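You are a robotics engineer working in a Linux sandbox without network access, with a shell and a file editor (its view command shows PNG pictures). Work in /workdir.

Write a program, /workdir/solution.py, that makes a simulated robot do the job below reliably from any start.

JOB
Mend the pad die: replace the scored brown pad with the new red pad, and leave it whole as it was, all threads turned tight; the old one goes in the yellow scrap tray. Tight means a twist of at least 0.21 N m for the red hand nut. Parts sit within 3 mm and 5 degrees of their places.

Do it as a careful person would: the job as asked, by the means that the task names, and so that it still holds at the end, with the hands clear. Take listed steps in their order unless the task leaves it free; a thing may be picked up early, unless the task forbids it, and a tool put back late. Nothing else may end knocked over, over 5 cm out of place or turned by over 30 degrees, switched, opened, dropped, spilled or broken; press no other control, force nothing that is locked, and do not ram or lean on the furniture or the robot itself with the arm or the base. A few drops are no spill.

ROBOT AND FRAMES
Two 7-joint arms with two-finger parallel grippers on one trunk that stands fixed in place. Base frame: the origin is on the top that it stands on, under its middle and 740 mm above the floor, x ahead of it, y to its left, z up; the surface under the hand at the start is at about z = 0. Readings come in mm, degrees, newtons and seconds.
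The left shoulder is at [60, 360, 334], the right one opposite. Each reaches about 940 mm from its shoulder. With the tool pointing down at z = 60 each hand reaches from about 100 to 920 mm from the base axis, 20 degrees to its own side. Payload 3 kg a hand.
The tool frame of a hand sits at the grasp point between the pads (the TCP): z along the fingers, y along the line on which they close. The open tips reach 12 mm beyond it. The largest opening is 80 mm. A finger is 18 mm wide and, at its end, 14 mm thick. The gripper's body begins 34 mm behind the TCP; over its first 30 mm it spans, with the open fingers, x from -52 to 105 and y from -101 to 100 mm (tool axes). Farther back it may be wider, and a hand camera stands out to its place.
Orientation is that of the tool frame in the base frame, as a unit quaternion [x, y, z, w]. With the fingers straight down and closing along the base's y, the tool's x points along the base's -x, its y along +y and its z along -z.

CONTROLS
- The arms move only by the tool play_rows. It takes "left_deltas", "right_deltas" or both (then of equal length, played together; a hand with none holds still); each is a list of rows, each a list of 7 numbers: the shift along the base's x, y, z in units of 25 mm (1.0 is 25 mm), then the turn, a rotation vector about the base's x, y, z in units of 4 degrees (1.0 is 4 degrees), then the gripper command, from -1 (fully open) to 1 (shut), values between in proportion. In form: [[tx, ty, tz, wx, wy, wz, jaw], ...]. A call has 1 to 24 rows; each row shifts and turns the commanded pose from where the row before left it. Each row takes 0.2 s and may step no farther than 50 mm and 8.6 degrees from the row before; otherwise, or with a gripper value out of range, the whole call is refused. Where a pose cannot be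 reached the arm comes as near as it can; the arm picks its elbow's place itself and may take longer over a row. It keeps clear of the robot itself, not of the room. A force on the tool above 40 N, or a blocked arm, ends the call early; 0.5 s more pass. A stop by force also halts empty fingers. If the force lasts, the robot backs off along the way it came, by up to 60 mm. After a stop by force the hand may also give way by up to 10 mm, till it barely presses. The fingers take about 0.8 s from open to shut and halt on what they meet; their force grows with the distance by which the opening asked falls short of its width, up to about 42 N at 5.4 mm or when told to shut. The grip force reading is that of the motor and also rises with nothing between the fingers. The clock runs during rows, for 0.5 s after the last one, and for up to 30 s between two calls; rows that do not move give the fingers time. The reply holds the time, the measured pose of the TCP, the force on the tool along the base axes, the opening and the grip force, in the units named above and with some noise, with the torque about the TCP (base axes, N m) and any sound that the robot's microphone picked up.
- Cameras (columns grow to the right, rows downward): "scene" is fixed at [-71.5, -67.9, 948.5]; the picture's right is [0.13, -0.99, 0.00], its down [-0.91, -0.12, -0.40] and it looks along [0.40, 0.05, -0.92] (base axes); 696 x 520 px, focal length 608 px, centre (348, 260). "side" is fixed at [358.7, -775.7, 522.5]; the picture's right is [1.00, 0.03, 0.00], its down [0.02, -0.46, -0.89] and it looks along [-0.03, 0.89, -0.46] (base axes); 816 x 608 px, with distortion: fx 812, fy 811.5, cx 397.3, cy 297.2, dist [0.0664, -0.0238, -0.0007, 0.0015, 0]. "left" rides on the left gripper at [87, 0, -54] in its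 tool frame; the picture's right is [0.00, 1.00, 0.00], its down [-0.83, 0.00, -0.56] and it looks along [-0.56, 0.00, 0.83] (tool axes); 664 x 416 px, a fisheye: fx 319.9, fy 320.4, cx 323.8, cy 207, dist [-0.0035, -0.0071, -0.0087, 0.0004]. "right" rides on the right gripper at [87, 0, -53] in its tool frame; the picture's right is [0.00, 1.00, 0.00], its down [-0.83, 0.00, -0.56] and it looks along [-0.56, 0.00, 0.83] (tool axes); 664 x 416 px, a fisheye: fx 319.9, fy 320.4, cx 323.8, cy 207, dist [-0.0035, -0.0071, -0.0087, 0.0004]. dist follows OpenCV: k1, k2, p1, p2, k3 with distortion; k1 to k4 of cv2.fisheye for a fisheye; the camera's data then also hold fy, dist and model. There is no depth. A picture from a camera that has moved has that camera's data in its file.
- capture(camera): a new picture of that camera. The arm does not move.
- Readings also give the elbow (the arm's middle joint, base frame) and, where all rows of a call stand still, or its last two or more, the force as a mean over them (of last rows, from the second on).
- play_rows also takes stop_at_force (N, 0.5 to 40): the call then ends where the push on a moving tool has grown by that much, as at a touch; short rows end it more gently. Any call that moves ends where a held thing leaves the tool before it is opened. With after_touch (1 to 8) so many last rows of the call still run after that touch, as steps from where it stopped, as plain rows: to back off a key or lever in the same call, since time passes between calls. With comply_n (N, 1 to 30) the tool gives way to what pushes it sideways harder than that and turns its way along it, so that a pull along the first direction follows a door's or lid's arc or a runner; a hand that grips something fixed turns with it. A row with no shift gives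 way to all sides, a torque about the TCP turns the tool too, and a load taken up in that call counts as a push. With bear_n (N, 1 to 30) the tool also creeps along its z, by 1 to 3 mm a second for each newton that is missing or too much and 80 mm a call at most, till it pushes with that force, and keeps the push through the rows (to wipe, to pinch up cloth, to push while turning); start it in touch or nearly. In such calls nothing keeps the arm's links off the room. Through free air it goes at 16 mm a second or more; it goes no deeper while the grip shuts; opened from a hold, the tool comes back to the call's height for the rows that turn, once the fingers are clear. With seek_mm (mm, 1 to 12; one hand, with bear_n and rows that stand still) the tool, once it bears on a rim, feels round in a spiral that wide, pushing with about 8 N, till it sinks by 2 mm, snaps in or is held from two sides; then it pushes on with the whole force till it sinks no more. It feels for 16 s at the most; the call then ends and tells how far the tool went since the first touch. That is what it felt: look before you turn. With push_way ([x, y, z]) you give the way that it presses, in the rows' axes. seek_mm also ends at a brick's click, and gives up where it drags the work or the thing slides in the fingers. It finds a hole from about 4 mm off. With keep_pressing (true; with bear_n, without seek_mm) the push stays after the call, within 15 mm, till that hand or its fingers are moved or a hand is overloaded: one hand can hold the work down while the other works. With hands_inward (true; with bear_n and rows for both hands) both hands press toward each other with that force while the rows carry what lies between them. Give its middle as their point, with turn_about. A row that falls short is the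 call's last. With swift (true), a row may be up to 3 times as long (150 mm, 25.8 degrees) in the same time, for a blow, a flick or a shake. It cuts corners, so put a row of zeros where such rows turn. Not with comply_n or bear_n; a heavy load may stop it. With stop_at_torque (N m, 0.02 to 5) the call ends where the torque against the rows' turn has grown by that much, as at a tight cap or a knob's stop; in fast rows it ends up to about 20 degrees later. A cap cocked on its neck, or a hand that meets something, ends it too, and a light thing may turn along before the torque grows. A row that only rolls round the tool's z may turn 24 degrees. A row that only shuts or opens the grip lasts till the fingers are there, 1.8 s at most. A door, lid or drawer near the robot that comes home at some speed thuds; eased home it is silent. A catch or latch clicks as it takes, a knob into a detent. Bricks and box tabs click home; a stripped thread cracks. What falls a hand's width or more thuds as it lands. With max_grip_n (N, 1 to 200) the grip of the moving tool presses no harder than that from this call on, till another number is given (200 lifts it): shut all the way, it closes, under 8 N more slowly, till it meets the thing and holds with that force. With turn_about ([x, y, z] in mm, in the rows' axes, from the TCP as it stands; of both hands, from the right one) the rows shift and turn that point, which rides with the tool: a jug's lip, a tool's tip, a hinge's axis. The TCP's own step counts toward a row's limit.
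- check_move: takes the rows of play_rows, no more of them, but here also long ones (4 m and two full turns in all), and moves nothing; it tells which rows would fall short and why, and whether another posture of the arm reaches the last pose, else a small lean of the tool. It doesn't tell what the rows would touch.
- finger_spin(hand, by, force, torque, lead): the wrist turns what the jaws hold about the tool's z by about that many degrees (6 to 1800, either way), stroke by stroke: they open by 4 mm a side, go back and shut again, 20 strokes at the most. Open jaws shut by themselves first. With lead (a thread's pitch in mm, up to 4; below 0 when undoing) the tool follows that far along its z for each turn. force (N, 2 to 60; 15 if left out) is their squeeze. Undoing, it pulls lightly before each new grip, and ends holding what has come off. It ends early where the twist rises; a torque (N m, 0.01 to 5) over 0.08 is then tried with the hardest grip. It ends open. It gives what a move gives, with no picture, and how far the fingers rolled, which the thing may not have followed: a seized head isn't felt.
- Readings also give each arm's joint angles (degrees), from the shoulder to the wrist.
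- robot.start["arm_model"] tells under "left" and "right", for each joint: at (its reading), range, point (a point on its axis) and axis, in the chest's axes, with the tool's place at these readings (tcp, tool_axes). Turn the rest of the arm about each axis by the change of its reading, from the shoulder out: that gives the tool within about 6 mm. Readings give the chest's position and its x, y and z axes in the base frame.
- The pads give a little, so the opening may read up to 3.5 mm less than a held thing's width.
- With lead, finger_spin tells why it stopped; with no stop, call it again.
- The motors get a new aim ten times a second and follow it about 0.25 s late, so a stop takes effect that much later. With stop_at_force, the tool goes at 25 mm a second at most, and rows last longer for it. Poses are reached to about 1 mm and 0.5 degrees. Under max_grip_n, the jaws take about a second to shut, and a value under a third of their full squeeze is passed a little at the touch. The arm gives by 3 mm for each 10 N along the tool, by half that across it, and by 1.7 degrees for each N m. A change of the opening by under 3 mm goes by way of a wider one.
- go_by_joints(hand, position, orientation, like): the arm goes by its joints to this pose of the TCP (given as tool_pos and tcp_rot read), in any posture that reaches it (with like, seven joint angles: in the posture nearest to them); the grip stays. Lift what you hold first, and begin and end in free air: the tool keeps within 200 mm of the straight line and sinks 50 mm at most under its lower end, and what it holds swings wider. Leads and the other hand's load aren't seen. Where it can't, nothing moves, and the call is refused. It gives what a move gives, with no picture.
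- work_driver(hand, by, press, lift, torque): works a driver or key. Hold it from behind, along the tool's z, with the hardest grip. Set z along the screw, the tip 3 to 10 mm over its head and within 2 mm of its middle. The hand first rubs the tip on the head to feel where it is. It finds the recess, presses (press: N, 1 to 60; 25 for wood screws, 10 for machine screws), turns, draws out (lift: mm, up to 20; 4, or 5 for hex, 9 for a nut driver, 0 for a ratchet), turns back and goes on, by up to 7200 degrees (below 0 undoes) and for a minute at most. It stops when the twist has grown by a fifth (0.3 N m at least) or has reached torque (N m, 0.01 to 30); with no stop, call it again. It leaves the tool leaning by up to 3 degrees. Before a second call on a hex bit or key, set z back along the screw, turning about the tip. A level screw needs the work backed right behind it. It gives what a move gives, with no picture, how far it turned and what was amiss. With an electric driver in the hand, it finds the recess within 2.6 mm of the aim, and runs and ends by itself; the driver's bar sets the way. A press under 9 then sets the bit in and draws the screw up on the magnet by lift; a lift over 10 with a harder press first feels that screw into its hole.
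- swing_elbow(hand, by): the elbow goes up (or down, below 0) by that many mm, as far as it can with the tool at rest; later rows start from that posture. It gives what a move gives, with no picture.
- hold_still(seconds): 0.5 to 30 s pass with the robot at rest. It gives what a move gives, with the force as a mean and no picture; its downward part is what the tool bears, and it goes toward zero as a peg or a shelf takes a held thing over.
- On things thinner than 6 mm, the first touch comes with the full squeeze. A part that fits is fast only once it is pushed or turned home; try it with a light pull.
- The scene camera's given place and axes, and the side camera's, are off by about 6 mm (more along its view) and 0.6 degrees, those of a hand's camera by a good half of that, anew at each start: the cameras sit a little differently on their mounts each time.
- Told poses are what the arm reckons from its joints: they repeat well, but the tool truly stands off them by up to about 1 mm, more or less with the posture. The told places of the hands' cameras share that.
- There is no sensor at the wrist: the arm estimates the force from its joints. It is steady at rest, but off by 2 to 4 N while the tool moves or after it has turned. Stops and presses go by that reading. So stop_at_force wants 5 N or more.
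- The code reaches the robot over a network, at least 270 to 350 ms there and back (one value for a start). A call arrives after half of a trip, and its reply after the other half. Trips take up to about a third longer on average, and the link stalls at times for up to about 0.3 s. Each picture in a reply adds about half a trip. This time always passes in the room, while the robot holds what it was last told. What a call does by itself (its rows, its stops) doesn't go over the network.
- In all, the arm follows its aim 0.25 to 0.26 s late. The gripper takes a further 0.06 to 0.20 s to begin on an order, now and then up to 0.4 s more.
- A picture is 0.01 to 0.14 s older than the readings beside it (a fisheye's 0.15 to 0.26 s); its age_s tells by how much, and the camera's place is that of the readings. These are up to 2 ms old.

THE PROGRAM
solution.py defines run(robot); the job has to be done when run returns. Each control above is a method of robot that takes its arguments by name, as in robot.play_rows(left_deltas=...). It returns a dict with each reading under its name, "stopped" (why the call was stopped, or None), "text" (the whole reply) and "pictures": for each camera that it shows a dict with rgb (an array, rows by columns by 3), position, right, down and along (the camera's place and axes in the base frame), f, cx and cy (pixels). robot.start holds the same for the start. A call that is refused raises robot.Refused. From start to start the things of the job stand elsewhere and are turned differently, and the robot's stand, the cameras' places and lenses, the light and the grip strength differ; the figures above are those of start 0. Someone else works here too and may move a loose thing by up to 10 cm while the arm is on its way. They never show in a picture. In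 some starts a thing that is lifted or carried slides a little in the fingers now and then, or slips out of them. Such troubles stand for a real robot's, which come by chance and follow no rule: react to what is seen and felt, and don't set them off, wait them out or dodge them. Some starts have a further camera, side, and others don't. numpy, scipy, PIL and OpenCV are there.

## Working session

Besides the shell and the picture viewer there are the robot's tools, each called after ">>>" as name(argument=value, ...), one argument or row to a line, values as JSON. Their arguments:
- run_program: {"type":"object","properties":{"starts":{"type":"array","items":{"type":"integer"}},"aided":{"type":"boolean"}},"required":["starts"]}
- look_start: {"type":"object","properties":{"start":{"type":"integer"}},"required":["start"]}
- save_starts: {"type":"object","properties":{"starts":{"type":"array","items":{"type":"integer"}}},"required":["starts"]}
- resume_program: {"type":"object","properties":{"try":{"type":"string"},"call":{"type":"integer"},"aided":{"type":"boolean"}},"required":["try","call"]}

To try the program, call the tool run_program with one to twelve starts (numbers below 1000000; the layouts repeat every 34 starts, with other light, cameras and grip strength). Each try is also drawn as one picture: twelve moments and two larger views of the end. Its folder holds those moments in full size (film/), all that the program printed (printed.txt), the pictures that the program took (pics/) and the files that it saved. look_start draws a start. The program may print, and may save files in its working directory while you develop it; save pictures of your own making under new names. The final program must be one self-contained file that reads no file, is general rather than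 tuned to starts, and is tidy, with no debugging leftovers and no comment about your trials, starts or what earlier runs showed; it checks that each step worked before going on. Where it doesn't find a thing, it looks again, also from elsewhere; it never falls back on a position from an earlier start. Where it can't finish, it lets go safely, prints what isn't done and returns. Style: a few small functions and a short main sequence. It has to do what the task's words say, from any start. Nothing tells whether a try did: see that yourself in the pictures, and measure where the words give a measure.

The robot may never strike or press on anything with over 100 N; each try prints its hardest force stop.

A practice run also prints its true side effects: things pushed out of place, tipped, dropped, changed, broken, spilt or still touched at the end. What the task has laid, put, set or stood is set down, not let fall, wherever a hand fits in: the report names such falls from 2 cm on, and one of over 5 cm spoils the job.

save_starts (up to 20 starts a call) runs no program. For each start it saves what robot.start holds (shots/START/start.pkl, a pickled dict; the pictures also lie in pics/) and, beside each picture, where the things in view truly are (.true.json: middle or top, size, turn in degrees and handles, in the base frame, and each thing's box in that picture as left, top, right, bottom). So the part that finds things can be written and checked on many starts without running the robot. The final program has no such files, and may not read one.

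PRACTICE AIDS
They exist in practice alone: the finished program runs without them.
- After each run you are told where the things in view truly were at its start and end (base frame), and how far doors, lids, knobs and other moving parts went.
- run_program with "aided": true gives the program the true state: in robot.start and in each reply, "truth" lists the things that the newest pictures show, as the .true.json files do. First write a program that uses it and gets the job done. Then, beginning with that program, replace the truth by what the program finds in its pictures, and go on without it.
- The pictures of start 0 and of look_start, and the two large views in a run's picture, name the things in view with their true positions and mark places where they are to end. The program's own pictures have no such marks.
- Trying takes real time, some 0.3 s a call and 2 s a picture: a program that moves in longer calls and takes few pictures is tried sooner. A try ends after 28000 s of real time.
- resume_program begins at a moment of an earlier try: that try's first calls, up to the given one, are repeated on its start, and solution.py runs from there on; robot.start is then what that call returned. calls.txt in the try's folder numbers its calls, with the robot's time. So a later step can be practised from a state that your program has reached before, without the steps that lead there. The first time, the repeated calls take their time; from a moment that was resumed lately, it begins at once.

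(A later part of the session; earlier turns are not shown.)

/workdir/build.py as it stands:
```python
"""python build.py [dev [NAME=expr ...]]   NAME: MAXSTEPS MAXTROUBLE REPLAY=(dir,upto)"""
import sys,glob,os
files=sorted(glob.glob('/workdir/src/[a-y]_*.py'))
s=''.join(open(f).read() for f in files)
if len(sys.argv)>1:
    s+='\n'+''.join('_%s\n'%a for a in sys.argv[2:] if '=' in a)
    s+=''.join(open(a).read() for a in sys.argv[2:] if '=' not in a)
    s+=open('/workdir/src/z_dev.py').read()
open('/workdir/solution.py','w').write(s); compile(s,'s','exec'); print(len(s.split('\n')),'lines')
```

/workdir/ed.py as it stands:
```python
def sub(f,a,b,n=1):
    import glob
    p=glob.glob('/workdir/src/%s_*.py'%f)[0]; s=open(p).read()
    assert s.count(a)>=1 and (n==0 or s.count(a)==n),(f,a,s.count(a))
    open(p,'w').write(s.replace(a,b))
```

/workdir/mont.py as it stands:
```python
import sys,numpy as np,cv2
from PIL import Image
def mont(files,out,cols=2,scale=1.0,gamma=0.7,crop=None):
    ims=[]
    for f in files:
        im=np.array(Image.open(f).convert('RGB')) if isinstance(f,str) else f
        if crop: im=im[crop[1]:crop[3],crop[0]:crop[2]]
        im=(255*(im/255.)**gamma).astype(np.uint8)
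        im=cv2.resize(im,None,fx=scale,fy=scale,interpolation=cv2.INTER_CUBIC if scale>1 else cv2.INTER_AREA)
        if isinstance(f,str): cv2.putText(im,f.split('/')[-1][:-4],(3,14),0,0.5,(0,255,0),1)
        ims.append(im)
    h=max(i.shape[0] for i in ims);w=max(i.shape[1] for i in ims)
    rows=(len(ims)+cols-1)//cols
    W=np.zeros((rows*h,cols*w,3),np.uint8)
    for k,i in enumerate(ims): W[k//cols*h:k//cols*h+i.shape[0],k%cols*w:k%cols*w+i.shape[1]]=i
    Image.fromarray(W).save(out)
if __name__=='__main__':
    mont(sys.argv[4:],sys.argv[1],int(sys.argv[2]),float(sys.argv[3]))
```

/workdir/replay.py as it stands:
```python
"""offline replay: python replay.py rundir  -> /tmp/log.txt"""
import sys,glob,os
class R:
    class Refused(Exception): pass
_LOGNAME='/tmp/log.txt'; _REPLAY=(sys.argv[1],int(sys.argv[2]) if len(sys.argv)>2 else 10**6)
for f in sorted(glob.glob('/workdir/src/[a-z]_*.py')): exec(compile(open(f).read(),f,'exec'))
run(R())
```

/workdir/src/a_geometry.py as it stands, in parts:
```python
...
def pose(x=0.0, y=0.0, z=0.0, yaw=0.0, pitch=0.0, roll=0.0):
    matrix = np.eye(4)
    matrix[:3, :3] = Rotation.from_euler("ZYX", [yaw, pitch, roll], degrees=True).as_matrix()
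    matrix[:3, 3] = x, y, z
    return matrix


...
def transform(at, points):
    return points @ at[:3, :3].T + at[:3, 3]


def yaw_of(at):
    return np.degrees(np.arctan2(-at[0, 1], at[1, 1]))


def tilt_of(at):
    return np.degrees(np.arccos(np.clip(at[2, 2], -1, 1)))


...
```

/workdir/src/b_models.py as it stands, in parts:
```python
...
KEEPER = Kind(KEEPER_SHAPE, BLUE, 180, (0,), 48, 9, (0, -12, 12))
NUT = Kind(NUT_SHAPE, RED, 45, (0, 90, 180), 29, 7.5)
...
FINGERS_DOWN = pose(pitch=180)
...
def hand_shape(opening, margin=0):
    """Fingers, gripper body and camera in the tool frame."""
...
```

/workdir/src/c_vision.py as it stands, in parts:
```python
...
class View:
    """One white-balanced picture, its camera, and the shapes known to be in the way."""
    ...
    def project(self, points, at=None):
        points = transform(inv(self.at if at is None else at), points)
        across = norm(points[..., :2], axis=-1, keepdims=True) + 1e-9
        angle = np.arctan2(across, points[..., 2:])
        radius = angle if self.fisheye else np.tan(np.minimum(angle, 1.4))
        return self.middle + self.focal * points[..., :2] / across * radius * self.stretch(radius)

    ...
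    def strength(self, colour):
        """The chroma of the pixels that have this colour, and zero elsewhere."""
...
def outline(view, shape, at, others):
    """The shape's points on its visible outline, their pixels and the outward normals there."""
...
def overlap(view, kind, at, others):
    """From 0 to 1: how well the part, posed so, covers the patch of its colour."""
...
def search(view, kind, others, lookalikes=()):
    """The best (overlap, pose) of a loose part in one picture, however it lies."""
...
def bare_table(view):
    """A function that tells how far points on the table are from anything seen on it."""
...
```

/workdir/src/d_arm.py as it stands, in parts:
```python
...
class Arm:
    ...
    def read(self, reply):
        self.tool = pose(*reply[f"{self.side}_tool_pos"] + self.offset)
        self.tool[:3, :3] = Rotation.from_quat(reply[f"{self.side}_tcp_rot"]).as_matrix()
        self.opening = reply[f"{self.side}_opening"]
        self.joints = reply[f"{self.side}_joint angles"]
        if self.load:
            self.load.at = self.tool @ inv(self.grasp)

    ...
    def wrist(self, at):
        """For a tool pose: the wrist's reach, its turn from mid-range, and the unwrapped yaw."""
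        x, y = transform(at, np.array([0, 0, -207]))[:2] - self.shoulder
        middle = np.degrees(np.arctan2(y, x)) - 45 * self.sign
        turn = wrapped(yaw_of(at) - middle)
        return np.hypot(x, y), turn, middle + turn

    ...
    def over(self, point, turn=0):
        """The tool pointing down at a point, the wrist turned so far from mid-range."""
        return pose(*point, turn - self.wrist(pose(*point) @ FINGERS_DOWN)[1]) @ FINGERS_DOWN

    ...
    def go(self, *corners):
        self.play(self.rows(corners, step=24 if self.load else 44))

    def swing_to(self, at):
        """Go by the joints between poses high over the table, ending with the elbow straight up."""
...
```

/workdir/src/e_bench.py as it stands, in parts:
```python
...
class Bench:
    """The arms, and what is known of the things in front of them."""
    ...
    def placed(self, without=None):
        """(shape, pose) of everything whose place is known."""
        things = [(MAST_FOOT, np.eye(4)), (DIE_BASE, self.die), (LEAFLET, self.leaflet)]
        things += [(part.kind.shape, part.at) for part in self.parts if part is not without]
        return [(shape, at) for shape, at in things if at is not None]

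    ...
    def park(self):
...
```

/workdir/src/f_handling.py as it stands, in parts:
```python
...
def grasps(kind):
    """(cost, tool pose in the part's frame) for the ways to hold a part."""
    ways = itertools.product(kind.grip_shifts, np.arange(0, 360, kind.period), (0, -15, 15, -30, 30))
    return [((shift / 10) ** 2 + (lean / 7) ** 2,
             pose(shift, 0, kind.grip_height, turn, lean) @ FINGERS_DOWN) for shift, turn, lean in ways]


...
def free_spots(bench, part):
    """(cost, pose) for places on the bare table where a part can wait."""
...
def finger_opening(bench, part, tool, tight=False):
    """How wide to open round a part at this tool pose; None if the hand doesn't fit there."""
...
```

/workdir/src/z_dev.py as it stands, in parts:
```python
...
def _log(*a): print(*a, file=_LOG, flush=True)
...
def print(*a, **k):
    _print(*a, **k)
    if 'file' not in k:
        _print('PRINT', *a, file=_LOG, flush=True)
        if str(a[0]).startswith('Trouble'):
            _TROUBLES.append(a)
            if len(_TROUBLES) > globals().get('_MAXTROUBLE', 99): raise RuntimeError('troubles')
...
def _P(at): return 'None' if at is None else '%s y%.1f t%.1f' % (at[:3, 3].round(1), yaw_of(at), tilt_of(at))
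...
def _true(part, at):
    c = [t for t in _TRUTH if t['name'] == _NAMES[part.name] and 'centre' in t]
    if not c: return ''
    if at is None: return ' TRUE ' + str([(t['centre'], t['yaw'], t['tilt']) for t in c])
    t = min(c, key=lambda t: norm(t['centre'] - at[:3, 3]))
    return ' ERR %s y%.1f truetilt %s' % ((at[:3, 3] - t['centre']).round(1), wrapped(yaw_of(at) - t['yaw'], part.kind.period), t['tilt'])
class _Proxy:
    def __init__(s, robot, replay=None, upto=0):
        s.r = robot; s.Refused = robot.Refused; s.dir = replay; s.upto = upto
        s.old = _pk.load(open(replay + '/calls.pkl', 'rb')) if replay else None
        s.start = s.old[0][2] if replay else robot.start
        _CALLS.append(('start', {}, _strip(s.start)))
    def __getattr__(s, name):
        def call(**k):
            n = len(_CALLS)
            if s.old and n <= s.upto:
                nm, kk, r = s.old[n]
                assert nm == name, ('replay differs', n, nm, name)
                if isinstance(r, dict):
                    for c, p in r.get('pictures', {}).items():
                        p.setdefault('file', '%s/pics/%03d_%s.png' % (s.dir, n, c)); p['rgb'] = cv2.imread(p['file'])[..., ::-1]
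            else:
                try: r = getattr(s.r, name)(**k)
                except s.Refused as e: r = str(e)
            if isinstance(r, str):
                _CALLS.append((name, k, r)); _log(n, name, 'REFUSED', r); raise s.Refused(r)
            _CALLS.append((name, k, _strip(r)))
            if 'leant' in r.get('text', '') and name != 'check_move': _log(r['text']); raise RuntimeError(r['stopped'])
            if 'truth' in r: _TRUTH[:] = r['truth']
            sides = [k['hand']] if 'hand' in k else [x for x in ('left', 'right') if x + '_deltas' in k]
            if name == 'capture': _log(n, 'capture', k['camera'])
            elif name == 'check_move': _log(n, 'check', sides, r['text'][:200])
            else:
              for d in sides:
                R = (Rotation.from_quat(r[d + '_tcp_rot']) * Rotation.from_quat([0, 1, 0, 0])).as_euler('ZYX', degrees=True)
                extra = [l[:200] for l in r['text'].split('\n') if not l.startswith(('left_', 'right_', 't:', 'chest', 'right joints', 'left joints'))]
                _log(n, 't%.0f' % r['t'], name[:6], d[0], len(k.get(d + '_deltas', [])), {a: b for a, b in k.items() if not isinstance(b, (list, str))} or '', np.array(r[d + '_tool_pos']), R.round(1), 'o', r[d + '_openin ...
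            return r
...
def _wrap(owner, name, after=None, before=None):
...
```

View /workdir/pics/a.png

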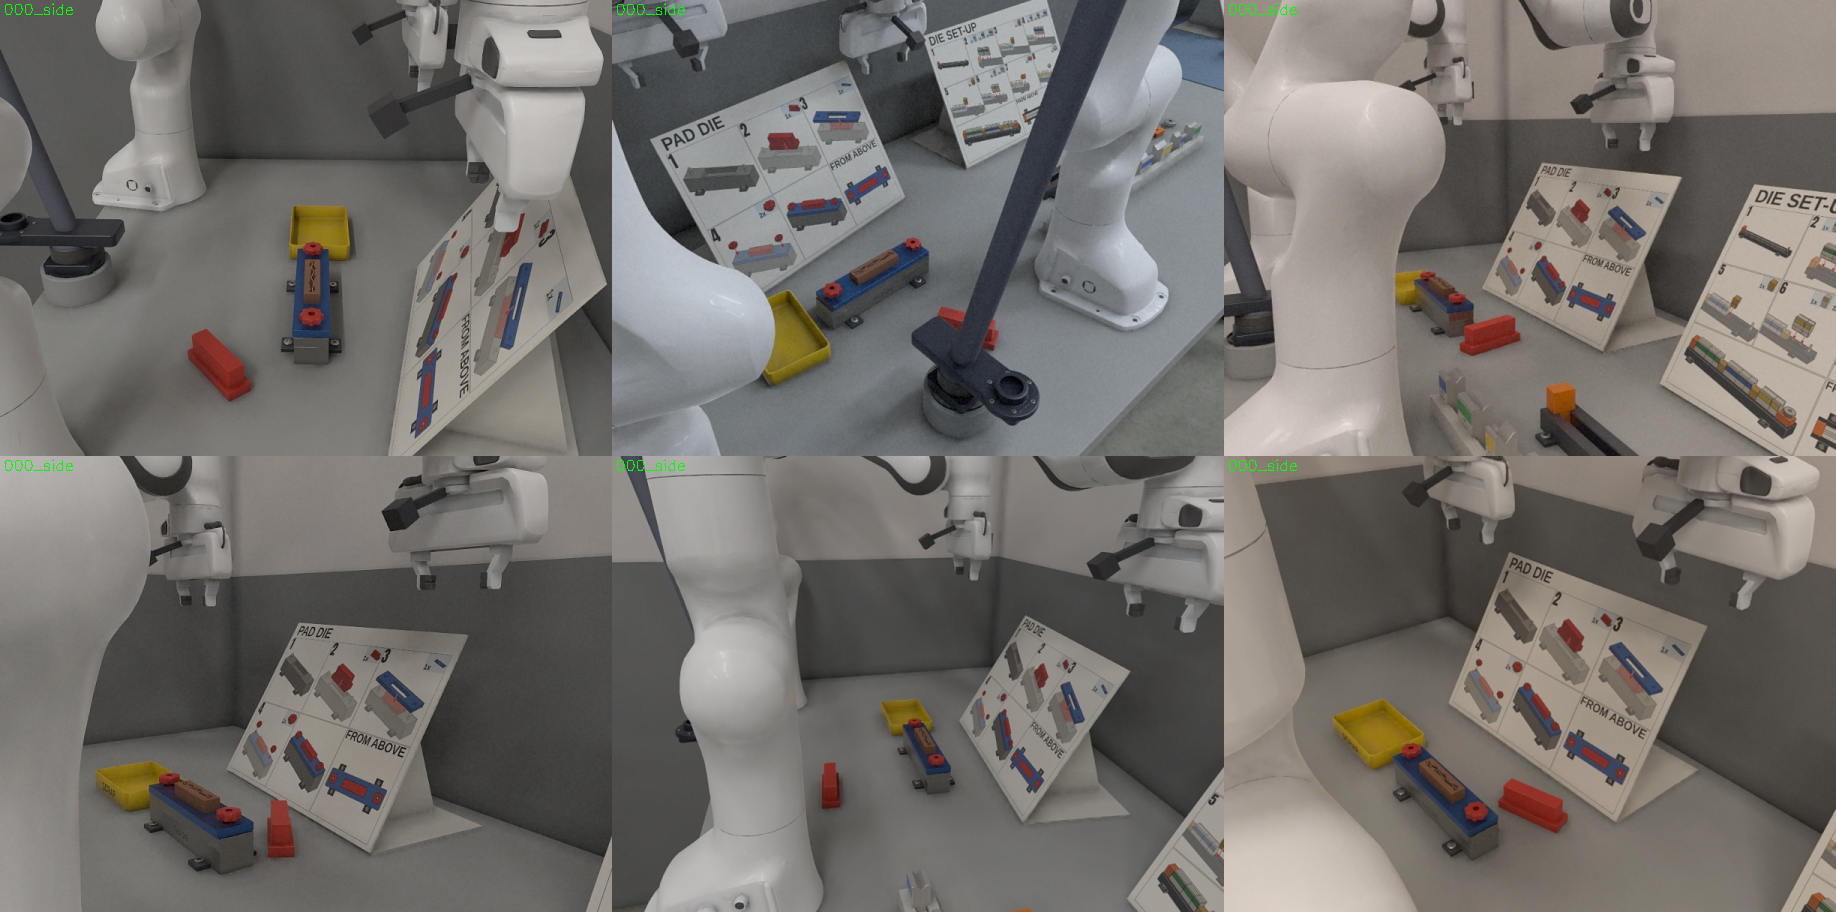

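```bash
cd /workdir && sed -n 25,34p runs/017_start1/calls.txt | tr '\n' ';'; tail -7 runs/017_start32/calls.txt | tr '\n' ';'; grep -c " check \[" runs/017_start32/log.txt
python - <<'E'
from ed import sub
sub('z',"'%s/pics/%03d_%s.png' % (s.dir, n, c)","'%s/pics/%03d_%s.png' % (s.dir, m, c)")
sub('z',"            n = len(_CALLS)\n            if s.old and n <= s.upto:","            n = len(_CALLS); m = sum(c[0] != 'check_move' and not isinstance(c[2], str) for c in _CALLS)\n            if s.old and m <= s.upto:")
sub('z',"_log(n, ","_log(m, ",0)
sub('z',"            if name == 'capture': _log(m, 'capture', k['camera'])","            if name == 'capture': _log(m, 'capture', k['camera']); _PIC[:] = ['%03d_%s' % (m, k['camera']), _CALLS[-1][2]['pictures'][k['camera']]]")
sub('z',"_wrap(Bench, 'seen_at', lambda r, b, p, v, *a, **k: '%s %s ov %.2f%s' % (p.name, _P(r), 0 if r is None else overlap(v, p.kind, r, b.placed(p)), _true(p, r)))",
'''_PIC = []; _VISION = []
def _record(fn, b, p, v):
    a = [a for a in b.arms if a.side in _PIC[0]]
    _VISION.append(dict(fn=fn, file=_PIC[0], picture=_PIC[1], camera=v.at, part=p.name, parts={q.name: q.at for q in b.parts}, die=b.die, leaflet=b.leaflet, tool=a[0].tool if a else None, opening=a[0].opening if a else None, truth=list(_TRUTH)))
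_wrap(Bench, 'seen_at', lambda r, b, p, v, *a, **k: '%s %s ov %.2f%s' % (p.name, _P(r), 0 if r is None else overlap(v, p.kind, r, b.placed(p)), _true(p, r)), lambda b, p, v, *a, **k: _record('seen', b, p, v))''')
sub('z',"_true(a.load, a.load.at)))","_true(a.load, a.load.at)), lambda b, a, v, *x: _record('held', b, a.load, v))")
sub('z',"        if '_LOGNAME' not in globals(): _pk.dump(_CALLS, open('calls.pkl', 'wb'))","        if '_LOGNAME' not in globals(): _pk.dump(_CALLS, open('calls.pkl', 'wb')); _pk.dump(_VISION, open('vision.pkl', 'wb'))")
E
cat >> replay.py <<'E'
if not os.path.exists(sys.argv[1]+'/vision.pkl'): _pk.dump(_VISION,open(sys.argv[1]+'/vision.pkl','wb'))
E
cat > vis.py <<'E'
"""offline vision records"""
import glob,pickle,sys,time
for f in sorted(glob.glob('/workdir/src/[a-y]_*.py')): exec(compile(open(f).read(),f,'exec'))
from mont import mont
np.set_printoptions(suppress=True,precision=1,linewidth=200)
NAMES={'keeper plate': 'keeper plate', 'scrap tray': 'yellow scrap tray', 'brown pad': 'scored brown pad', 'red pad': 'new red pad', 'left nut': 'red hand nut', 'right nut': 'red hand nut'}
class _R: start=pickle.load(open('/workdir/shots/0/start.pkl','rb'))
def records(pattern,cond=lambda r:True):
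    for f in sorted(glob.glob('/workdir/runs/%s/vision.pkl'%pattern)):
        for r in pickle.load(open(f,'rb')):
            r['run']=f.split('/')[-2]
            if cond(r): yield r
def load(r):
    b=Bench(_R); b.die,b.leaflet=r['die'],r['leaflet']
    for p in b.parts: p.at=r['parts'][p.name]
    pic={**r['picture'],'rgb':cv2.imread(r['picture'].get('file') or '/workdir/runs/%s/pics/%s.png'%(r['run'],r['file']))[...,::-1]}
    v=View(pic,r['camera'],[] if r['tool'] is None else [(hand_shape(round(r['opening'])),r['tool'])])
    p=[p for p in b.parts if p.name==r['part']][0]
    c=[t for t in r['truth'] if t['name']==NAMES[p.name] and 'centre' in t]
    t=min(c,key=lambda t:0 if p.at is None else norm(t['centre']-p.at[:3,3])) if c else None
    return b,p,v,t
def crop(v,kind,at,others,size=300,span=1.0,mask=True):
    px=v.project(transform(at,kind.shape.corners)); c=(px.min(0)+px.max(0))/2; h=np.ptp(px,axis=0).max()*span
    s=size/(2*h); M=np.array([[s,0,size/2-s*c[0]],[0,s,size/2-s*c[1]]])
    im=np.clip(cv2.warpAffine(v.rgb,M,(size,size))**.8*140,0,255).astype(np.uint8)
    if mask:
        m=(cv2.warpAffine((v.strength(kind.colour)>0).astype(np.float32),M,(size,size))>.5).astype(np.uint8)
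        im[m>cv2.erode(m,np.ones((3,3)))]=(255,255,0)
    for p in outline(v,kind.shape,at,others)[1]: cv2.circle(im,tuple(np.round(M@[*p,1]).astype(int).tolist()),1,(0,255,0),-1)
    return im
def P(at): return 'None' if at is None else '%s y%.0f t%.0f'%(at[:3,3],yaw_of(at),tilt_of(at))
E
for s in 1 3 4 11; do python replay.py runs/017_start$s | tail -1; done & for s in 14 18 26 32; do python replay.py runs/017_start$s | tail -1; done; wait
python - <<'E'
exec(open('vis.py').read())
ims=[]
for s,fn,n in ((1,'seen',2),(11,'seen',2),(26,'held',2),(3,'held',6),(32,'held',6)):
    for r in list(records(f'017_start{s}',lambda r:'nut' in r['part'] and r['fn']==fn and r['tool'] is not None))[:n]:
        b,p,v,t=load(r); ims.append(crop(v,NUT,p.at,b.placed(p),260,.9))
mont(ims,'pics/a.png',6,1,1)
E
```

```text
25 57.6 s capture;26 63.5 s play_rows;27 66.2 s go_by_joints;28 66.6 s capture;29 68.1 s check_move;30 68.4 s check_move;31 71.1 s go_by_joints;32 74.3 s play_rows;33 74.7 s capture;34 79.9 s play_rows;247 508.2 s play_rows;248 509.0 s check_move;249 510.4 s play_rows;250 510.7 s check_move;251 512.1 s play_rows;252 512.4 s check_move;253 513.7 s play_rows;27







[ WARN:0@0.451] global loadsave.cpp:275 findDecoder imread_('runs/017_start1/pics/005_scene.png'): can't open/read file: check file path/integrity
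[ WARN:0@0.456] global loadsave.cpp:275 findDecoder imread_('runs/017_start14/pics/005_scene.png'): can't open/read file: check file path/integrity
[ WARN:0@0.265] global loadsave.cpp:275 findDecoder imread_('runs/017_start18/pics/005_scene.png'): can't open/read file: check file path/integrity
[ WARN:0@0.279] global loadsave.cpp:275 findDecoder imread_('runs/017_start3/pics/005_scene.png'): can't open/read file: check file path/integrity
[ WARN:0@0.267] global loadsave.cpp:275 findDecoder imread_('runs/017_start26/pics/005_scene.png'): can't open/read file: check file path/integrity
[ WARN:0@0.275] global loadsave.cpp:275 findDecoder imread_('runs/017_start4/pics/005_scene.png'): can't open/read file: check file path/integrity
[ WARN:0@0.280] global loadsave.cpp:275 findDecoder imread_('runs/017_start32/pics/005_scene.png'): can't open/read file: check file path/integrity
[ WARN:0@0.272] global loadsave.cpp:275 findDecoder imread_('runs/017_start11/pics/005_scene.png'): can't open/read file: check file path/integrity
Traceback (most recent call last):
  File "<stdin>", line 6, in <module>
  File "/workdir/mont.py", line 12, in mont
    h=max(i.shape[0] for i in ims);w=max(i.shape[1] for i in ims)
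ValueError: max() iterable argument is empty
```

View /workdir/pics/a.png

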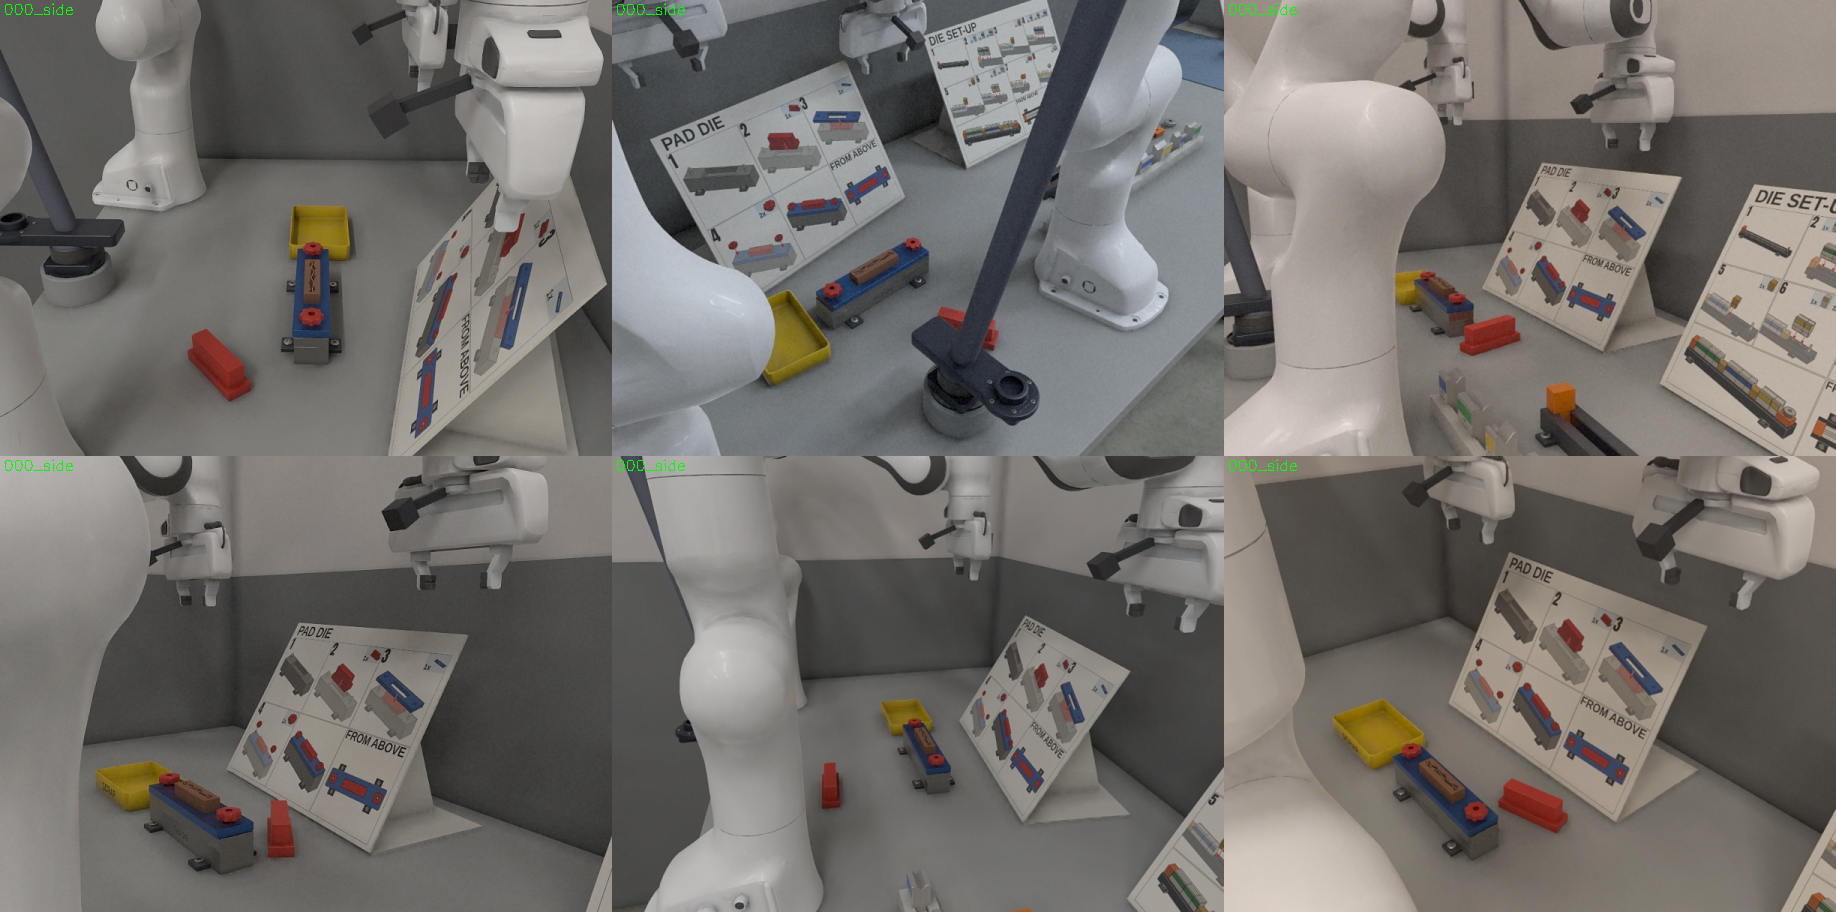

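```bash
cd /workdir && rm -f pics/a.png runs/017*/vision.pkl; ls runs/017_start1 runs/017_start1/pics | tr '\n' ' '; echo; ls runs/017_start3/pics/*.png | tr '\n' ' ' | sed 's#runs/017_start3/pics/##g'; grep -c capture runs/017_start3/calls.txt; du -sh runs/007_start0
```

```text
runs/017_start1: calls.pkl calls.txt film film.png log.txt pics printed.txt solution.py  runs/017_start1/pics: 000_left.json 000_left.png 000_right.json 000_right.png 000_scene.json 000_scene.png 000_side.json 000_side.png 006_scene.json 006_scene.png 010_left.json 010_left.png 012_left.json 012_left.png 015_left.json 015_left.png 018_left.json 018_left.png 025_right.json 025_right.png 028_right.json 028_right.png 030_right.json 030_right.png 033_right.json 033_right.png 037_scene.json 037_scene.png 043_left.json 043_left.png 046_left.json 046_left.png 052_left.json 052_left.png 055_left.json 055_left.png 061_left.json 061_left.png 064_left.json 064_left.png 069_left.json 069_left.png 072_left.json 072_left.png 077_scene.json 077_scene.png 083_left.json 083_left.png 085_left.json 085_left.png 091_left.json 091_left.png 094_left.json 094_left.png 099_left.json 099_left.png 102_left.json 102_left.png 107_left.json 107_left.png 110_left.json 110_left.png 114_scene.json 114_scene.png 119_left.json 119_left.png 122_left.json 122_left.png 127_left.json 127_left.png 130_left.json 130_left.png 135_left.json 135_left.png 138_left.json 138_left.png 143_left.json 143_left.png 145_left.json 145_left.png 150_scene.json 150_scene.png 155_left.json 155_left.png 158_left.json 158_left.png 163_left.json 163_left.png 165_left.json 165_left.png 171_left.json 171_left.png 173_left.json 173_left.png 179_left.json 179_left.png 181_left.json 181_left.png 
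000_left.png 000_right.png 000_scene.png 000_side.png 006_scene.png 010_left.png 013_left.png 015_left.png 018_left.png 025_right.png 028_right.png 030_right.png 033_right.png 037_scene.png 044_right.png 047_right.png 093_right.png 096_right.png 102_right.png 106_scene.png 111_right.png 114_right.png 162_right.png 165_right.png 170_right.png 174_scene.png 179_left.png 181_left.png 185_left.png 188_left.png 193_left.png 197_scene.png 202_right.png 204_right.png 207_right.png 211_right.png 216_right.png 219_scene.png 224_right.png 226_right.png 229_right.png 233_right.png 240_right.png 243_scene.png 248_left.png 250_left.png 253_left.png 256_left.png 262_left.png 265_scene.png 270_right.png 272_right.png 275_right.png 278_right.png 319_right.png 322_scene.png 327_right.png 329_right.png 332_right.png 335_right.png 376_right.png 57
27M	runs/007_start0
```

```bash
cd /workdir && python - <<'E'
from ed import sub
sub('z',"m = sum(c[0] != 'check_move' and not isinstance(c[2], str) for c in _CALLS)","m = sum(not isinstance(c[2], str) for c in _CALLS)")
sub('z',"p.setdefault('file', '%s/pics/%03d_%s.png' % (s.dir, m, c)); p['rgb']","p['rgb']")
sub('z',"        s.start = s.old","""        if replay:
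            for p, f in zip([p for c in s.old if c[0] == 'capture' for p in c[2]['pictures'].values() if 'file' not in p], _files(replay)): p['file'] = f
        s.start = s.old""")
sub('z',"class _Proxy:","""def _files(d): return [_os.path.abspath(d) + '/pics/' + f for f in sorted(_os.listdir(d + '/pics'), key=lambda f: int(f.split('_')[0])) if f.endswith('png') and not f.startswith('000')]
class _Proxy:""")
sub('z',"_CALLS[-1][2]['pictures'][k['camera']]]","dict(_CALLS[-1][2]['pictures'][k['camera']], index=sum('file' not in p for c in _CALLS if c[0] == 'capture' for p in c[2]['pictures'].values()) - 1)]")
s=open('vis.py').read()
s=s.replace("'/workdir/runs/%s/pics/%s.png'%(r['run'],r['file']))","files(r['run'])[r['picture']['index']])")
s=s.replace("def load(r):","def files(run): return [f for f in sorted(glob.glob('/workdir/runs/%s/pics/*.png'%run),key=lambda f:int(f.split('/')[-1].split('_')[0])) if '/000_' not in f]\ndef load(r):")
open('vis.py','w').write(s)
E
export OMP_NUM_THREADS=1 OPENBLAS_NUM_THREADS=1
for s in 1 3 4 11; do python replay.py runs/017_start$s | tail -1; done & for s in 14 18 26 32; do python replay.py runs/017_start$s | tail -1; done; wait
python - <<'E'
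exec(open('vis.py').read())
ims=[]
for s,fn,n in ((1,'seen',2),(11,'seen',2),(26,'held',2),(3,'held',6),(32,'held',6)):
    for r in list(records(f'017_start{s}',lambda r:'nut' in r['part'] and r['fn']==fn and r['tool'] is not None))[:n]:
        b,p,v,t=load(r); ims.append(crop(v,NUT,p.at,b.placed(p),260,.9))
mont(ims,'pics/a.png',6,1,1)
E
```

```text
Not done: take off the right nut; take off the left nut; take off the keeper plate; lay the brown pad in the tray; put in the red pad; put on the keeper plate; screw the right nut tight; screw the left nut tight
The die is mended.
```

View /workdir/pics/a.png

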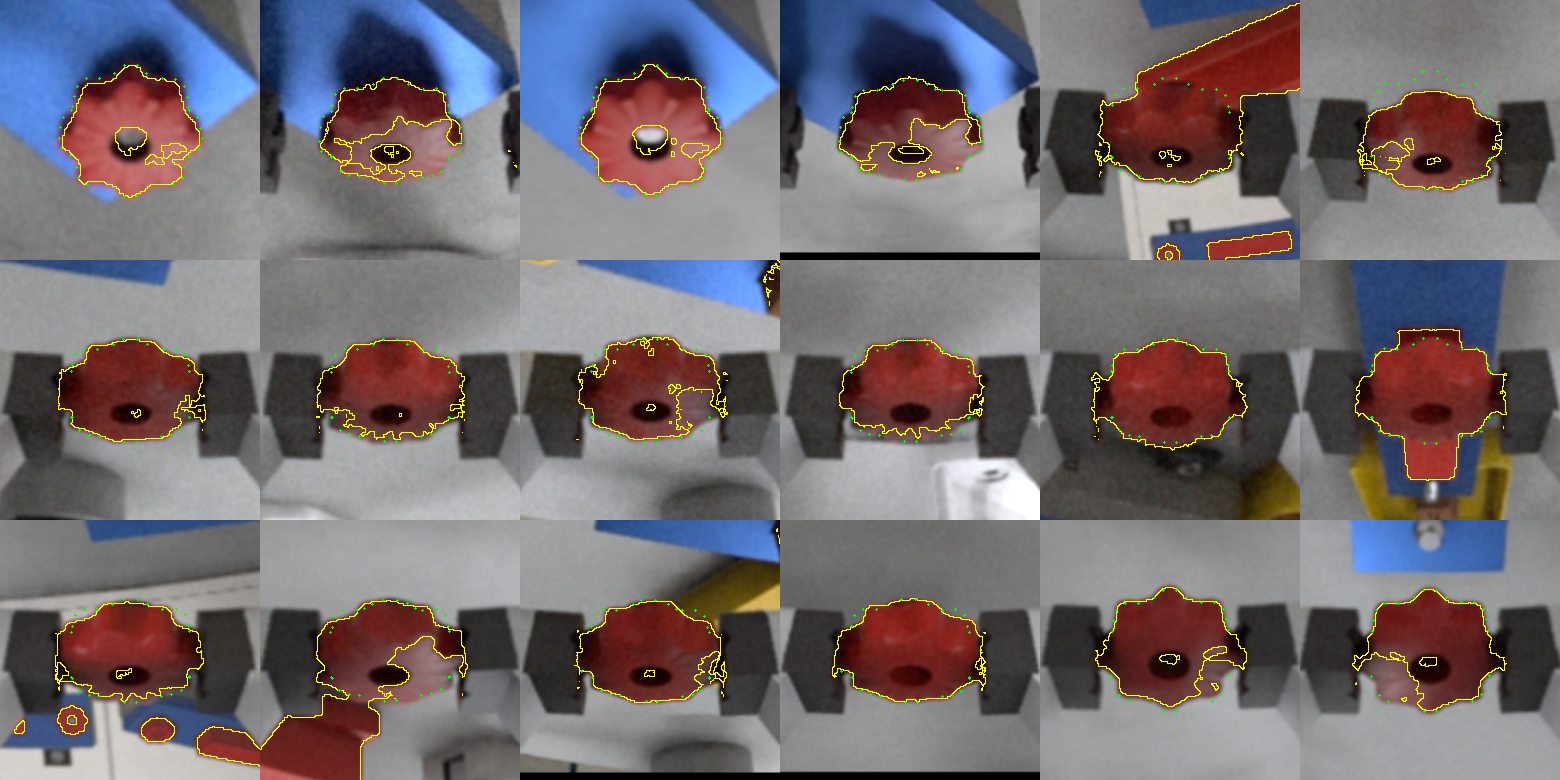

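```bash
cd /workdir && python - <<'E'
exec(open('vis.py').read())
ims=[]
for s,fn,n in ((1,'seen',1),(11,'seen',1),(32,'held',1),(3,'held',2),(32,'seen',2),(18,'seen',1)):
    r=list(records(f'017_start{s}',lambda r:'nut' in r['part'] and r['fn']==fn and r['tool'] is not None))[n]
    b,p,v,t=load(r); c=v.project(p.at[:3,3]).astype(int); H=v.hsv[max(c[1]-60,0):c[1]+60,c[0]-70:c[0]+70]
    red=((H[...,0]+25)%360<37); ch=H[...,1]*H[...,2]
    im=np.zeros(H.shape,np.uint8); im[red&(H[...,1]>.12)&(ch>.06)]=(0,0,255); im[red&(H[...,1]>.18)&(ch>.1)]=(0,200,0); im[red&(H[...,1]>.18)&(ch>.15)]=(255,255,0); im[red&(H[...,1]>.45)&(ch>.06)]=(255,0,0)
    ims+=[im]
mont(ims,'pics/a.png',6,1.8,1)
r=list(records('017_start14',lambda r:r['tool'] is None))[-1]; b,p,v,t=load(r); b.room=bare_table(v)
k=b.keeper; print(P(k.at),P(b.leaflet),[(c,finger_opening(b,k,k.at@g,True)) for c,g in grasps(KEEPER)][:6]); print([P(a) for c,a in free_spots(b,k)][:12])
E
cat > x1.py <<'E'
def run(robot):
    import re
    b=Bench(robot); b.park(); L,R=b.arms
    def scan(a,other,centre,az,z,tag):
        for yaw_off in (0,45,90,135,180,225,270,315):
            out=[]
            for lean in (0,-25,25):
                u=np.array([np.cos(np.radians(az)),np.sin(np.radians(az))])
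                T=lambda d: pose(*(centre+d*u),z,az+yaw_off,lean)@FINGERS_DOWN
                if abs(a.wrist(T(200))[1])>140: out.append('-'); continue
                rows=[r for r in a.rows([T(250)],step=200,swing=80) if norm(r[:6])>1e-3]; n=len(rows)
                rows+=[[*(-u*10/25),0,0,0,0,0]]*17
                t=robot.check_move(**{a.side+'_deltas':[list(map(float,r)) for r in rows]})['text']
                m=re.search(r'row (\d+)',t); out.append('%d %s'%(250-10*(int(m[1])-n-1),re.search(r': ([^:;]*);',t)[1][-9:]) if m else 'all')
            print(tag,az,'yaw_off',yaw_off,out)
    L.swing_to(L.gate)
    scan(L,R,R.shoulder,43,33,'base'); scan(L,R,np.zeros(2),-40,33,'mast')
    L.swing_to(L.rest); R.swing_to(pose(450,-135,520,30)@FINGERS_DOWN); L.swing_to(L.over((300,100,320))); L.go(L.over((240,-100,130)))
    scan(L,R,R.shoulder,43,33,'base q1=30')
E
python build.py dev x1.py
```

```text
[305.6  -9.6  47. ] y-90 t0 [ 391.5 -133.9    0. ] y4 t0 [(0.0, 68), (4.591836734693877, 68), (4.591836734693877, 68), (18.36734693877551, None), (18.36734693877551, None), (0.0, 68)]
[]
1165 lines
```

>>> run_program(
  starts=[24],
  aided=true,
)

```text
start 24: the program ran to its end; ended at 37 s after 64 calls; force stops 0; side effects: none; picture: runs/018_start24/film.png
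truly, at the start (base frame, mm): new red pad middle [322.0, -221.0, 20.0], turned 86.0 degrees; keeper plate middle [355.0, 90.0, 47.0], turned -90.0 degrees; red hand nut middle [355.0, 176.0, 59.0], turned -90.0 degrees; red hand nut middle [355.0, 4.0, 59.0], turned -90.0 degrees; scored brown pad middle [355.0, 90.0, 48.0], turned -90.0 degrees; yellow scrap tray top [230.0, 99.0, 4.0], turned -178.0 degrees; pad die leaflet middle [610.0, 131.0, 133.0], turned -95.0 degrees; blue banded die middle [250.0, -280.0, 32.0], turned -90.0 degrees
truly, at the end (base frame, mm): new red pad middle [322.0, -221.0, 20.0], turned 86.0 degrees; keeper plate middle [355.0, 90.0, 47.0], turned -90.0 degrees; red hand nut middle [355.0, 176.0, 59.0], turned -90.0 degrees; red hand nut middle [355.0, 4.0, 59.0], turned -90.0 degrees; scored brown pad middle [355.0, 90.0, 48.0], turned -90.0 degrees; yellow scrap tray top [230.0, 99.0, 4.0], turned -178.0 degrees; blue banded die middle [250.0, -280.0, 32.0], turned -90.0 degrees; yellow scrap tray middle [230.0, 99.0, 15.0], turned -178.0 degrees; green banded die middle [250.0, -356.0, 32.0], turned -90.0 degrees; yellow banded die middle [250.0, -430.0, 32.0], turned -90.0 degrees; green banded die middle [250.0, -491.0, 32.0], turned -90.0 degrees; pad die leaflet middle [610.0, 131.0, 133.0], turned -95.0 degrees; store rail middle [250.0, -530.0, 12.0], turned -90.0 degrees
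base 43 yaw_off 0 ['-', '-', '-']
base 43 yaw_off 45 ['-', '-', '-']
base 43 yaw_off 90 ["210 ot's body", "210 ot's body", "210 ot's body"]
base 43 yaw_off 135 ["180 ot's body", "150 ot's body", "220 ot's body"]
base 43 yaw_off 180 ["160 ot's body", "130 ot's body", "210 ot's body"]
base 43 yaw_off 225 ["170 ot's body", "150 ot's body", '210 other arm']
base 43 yaw_off 270 ["210 ot's body", "210 ot's body", "210 ot's body"]
base 43 yaw_off 315 ["170 ot's body", "210 ot's body", "160 ot's body"]
mast -40 yaw_off 0 ["140 ot's body", "180 ot's body", 'all']
mast -40 yaw_off 45 ["90 ot's body", "210 ot's body", "90 ot's body"]
mast -40 yaw_off 90 ['-', '-', '-']
mast -40 yaw_off 135 ['-', "90 ot's body", '-']
mast -40 yaw_off 180 ["90 ot's body", 'all', "140 ot's body"]
mast -40 yaw_off 225 ["90 ot's body", "90 ot's body", "120 ot's body"]
mast -40 yaw_off 270 ["140 ot's body", "140 ot's body", "150 ot's body"]
mast -40 yaw_off 315 ["90 ot's body", "120 ot's body", "90 ot's body"]
base q1=30 43 yaw_off 0 ['-', '-', '-']
base q1=30 43 yaw_off 45 ['-', '-', '-']
base q1=30 43 yaw_off 90 ["210 ot's body", "210 ot's body", "210 ot's body"]
base q1=30 43 yaw_off 135 ["180 ot's body", "150 ot's body", "220 ot's body"]
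base q1=30 43 yaw_off 180 ["160 ot's body", "130 ot's body", "210 ot's body"]
base q1=30 43 yaw_off 225 ["170 ot's body", "150 ot's body", "210 ot's body"]
base q1=30 43 yaw_off 270 ["210 ot's body", "210 ot's body", "210 ot's body"]
base q1=30 43 yaw_off 315 ["170 ot's body", "210 ot's body", "160 ot's body"]
```

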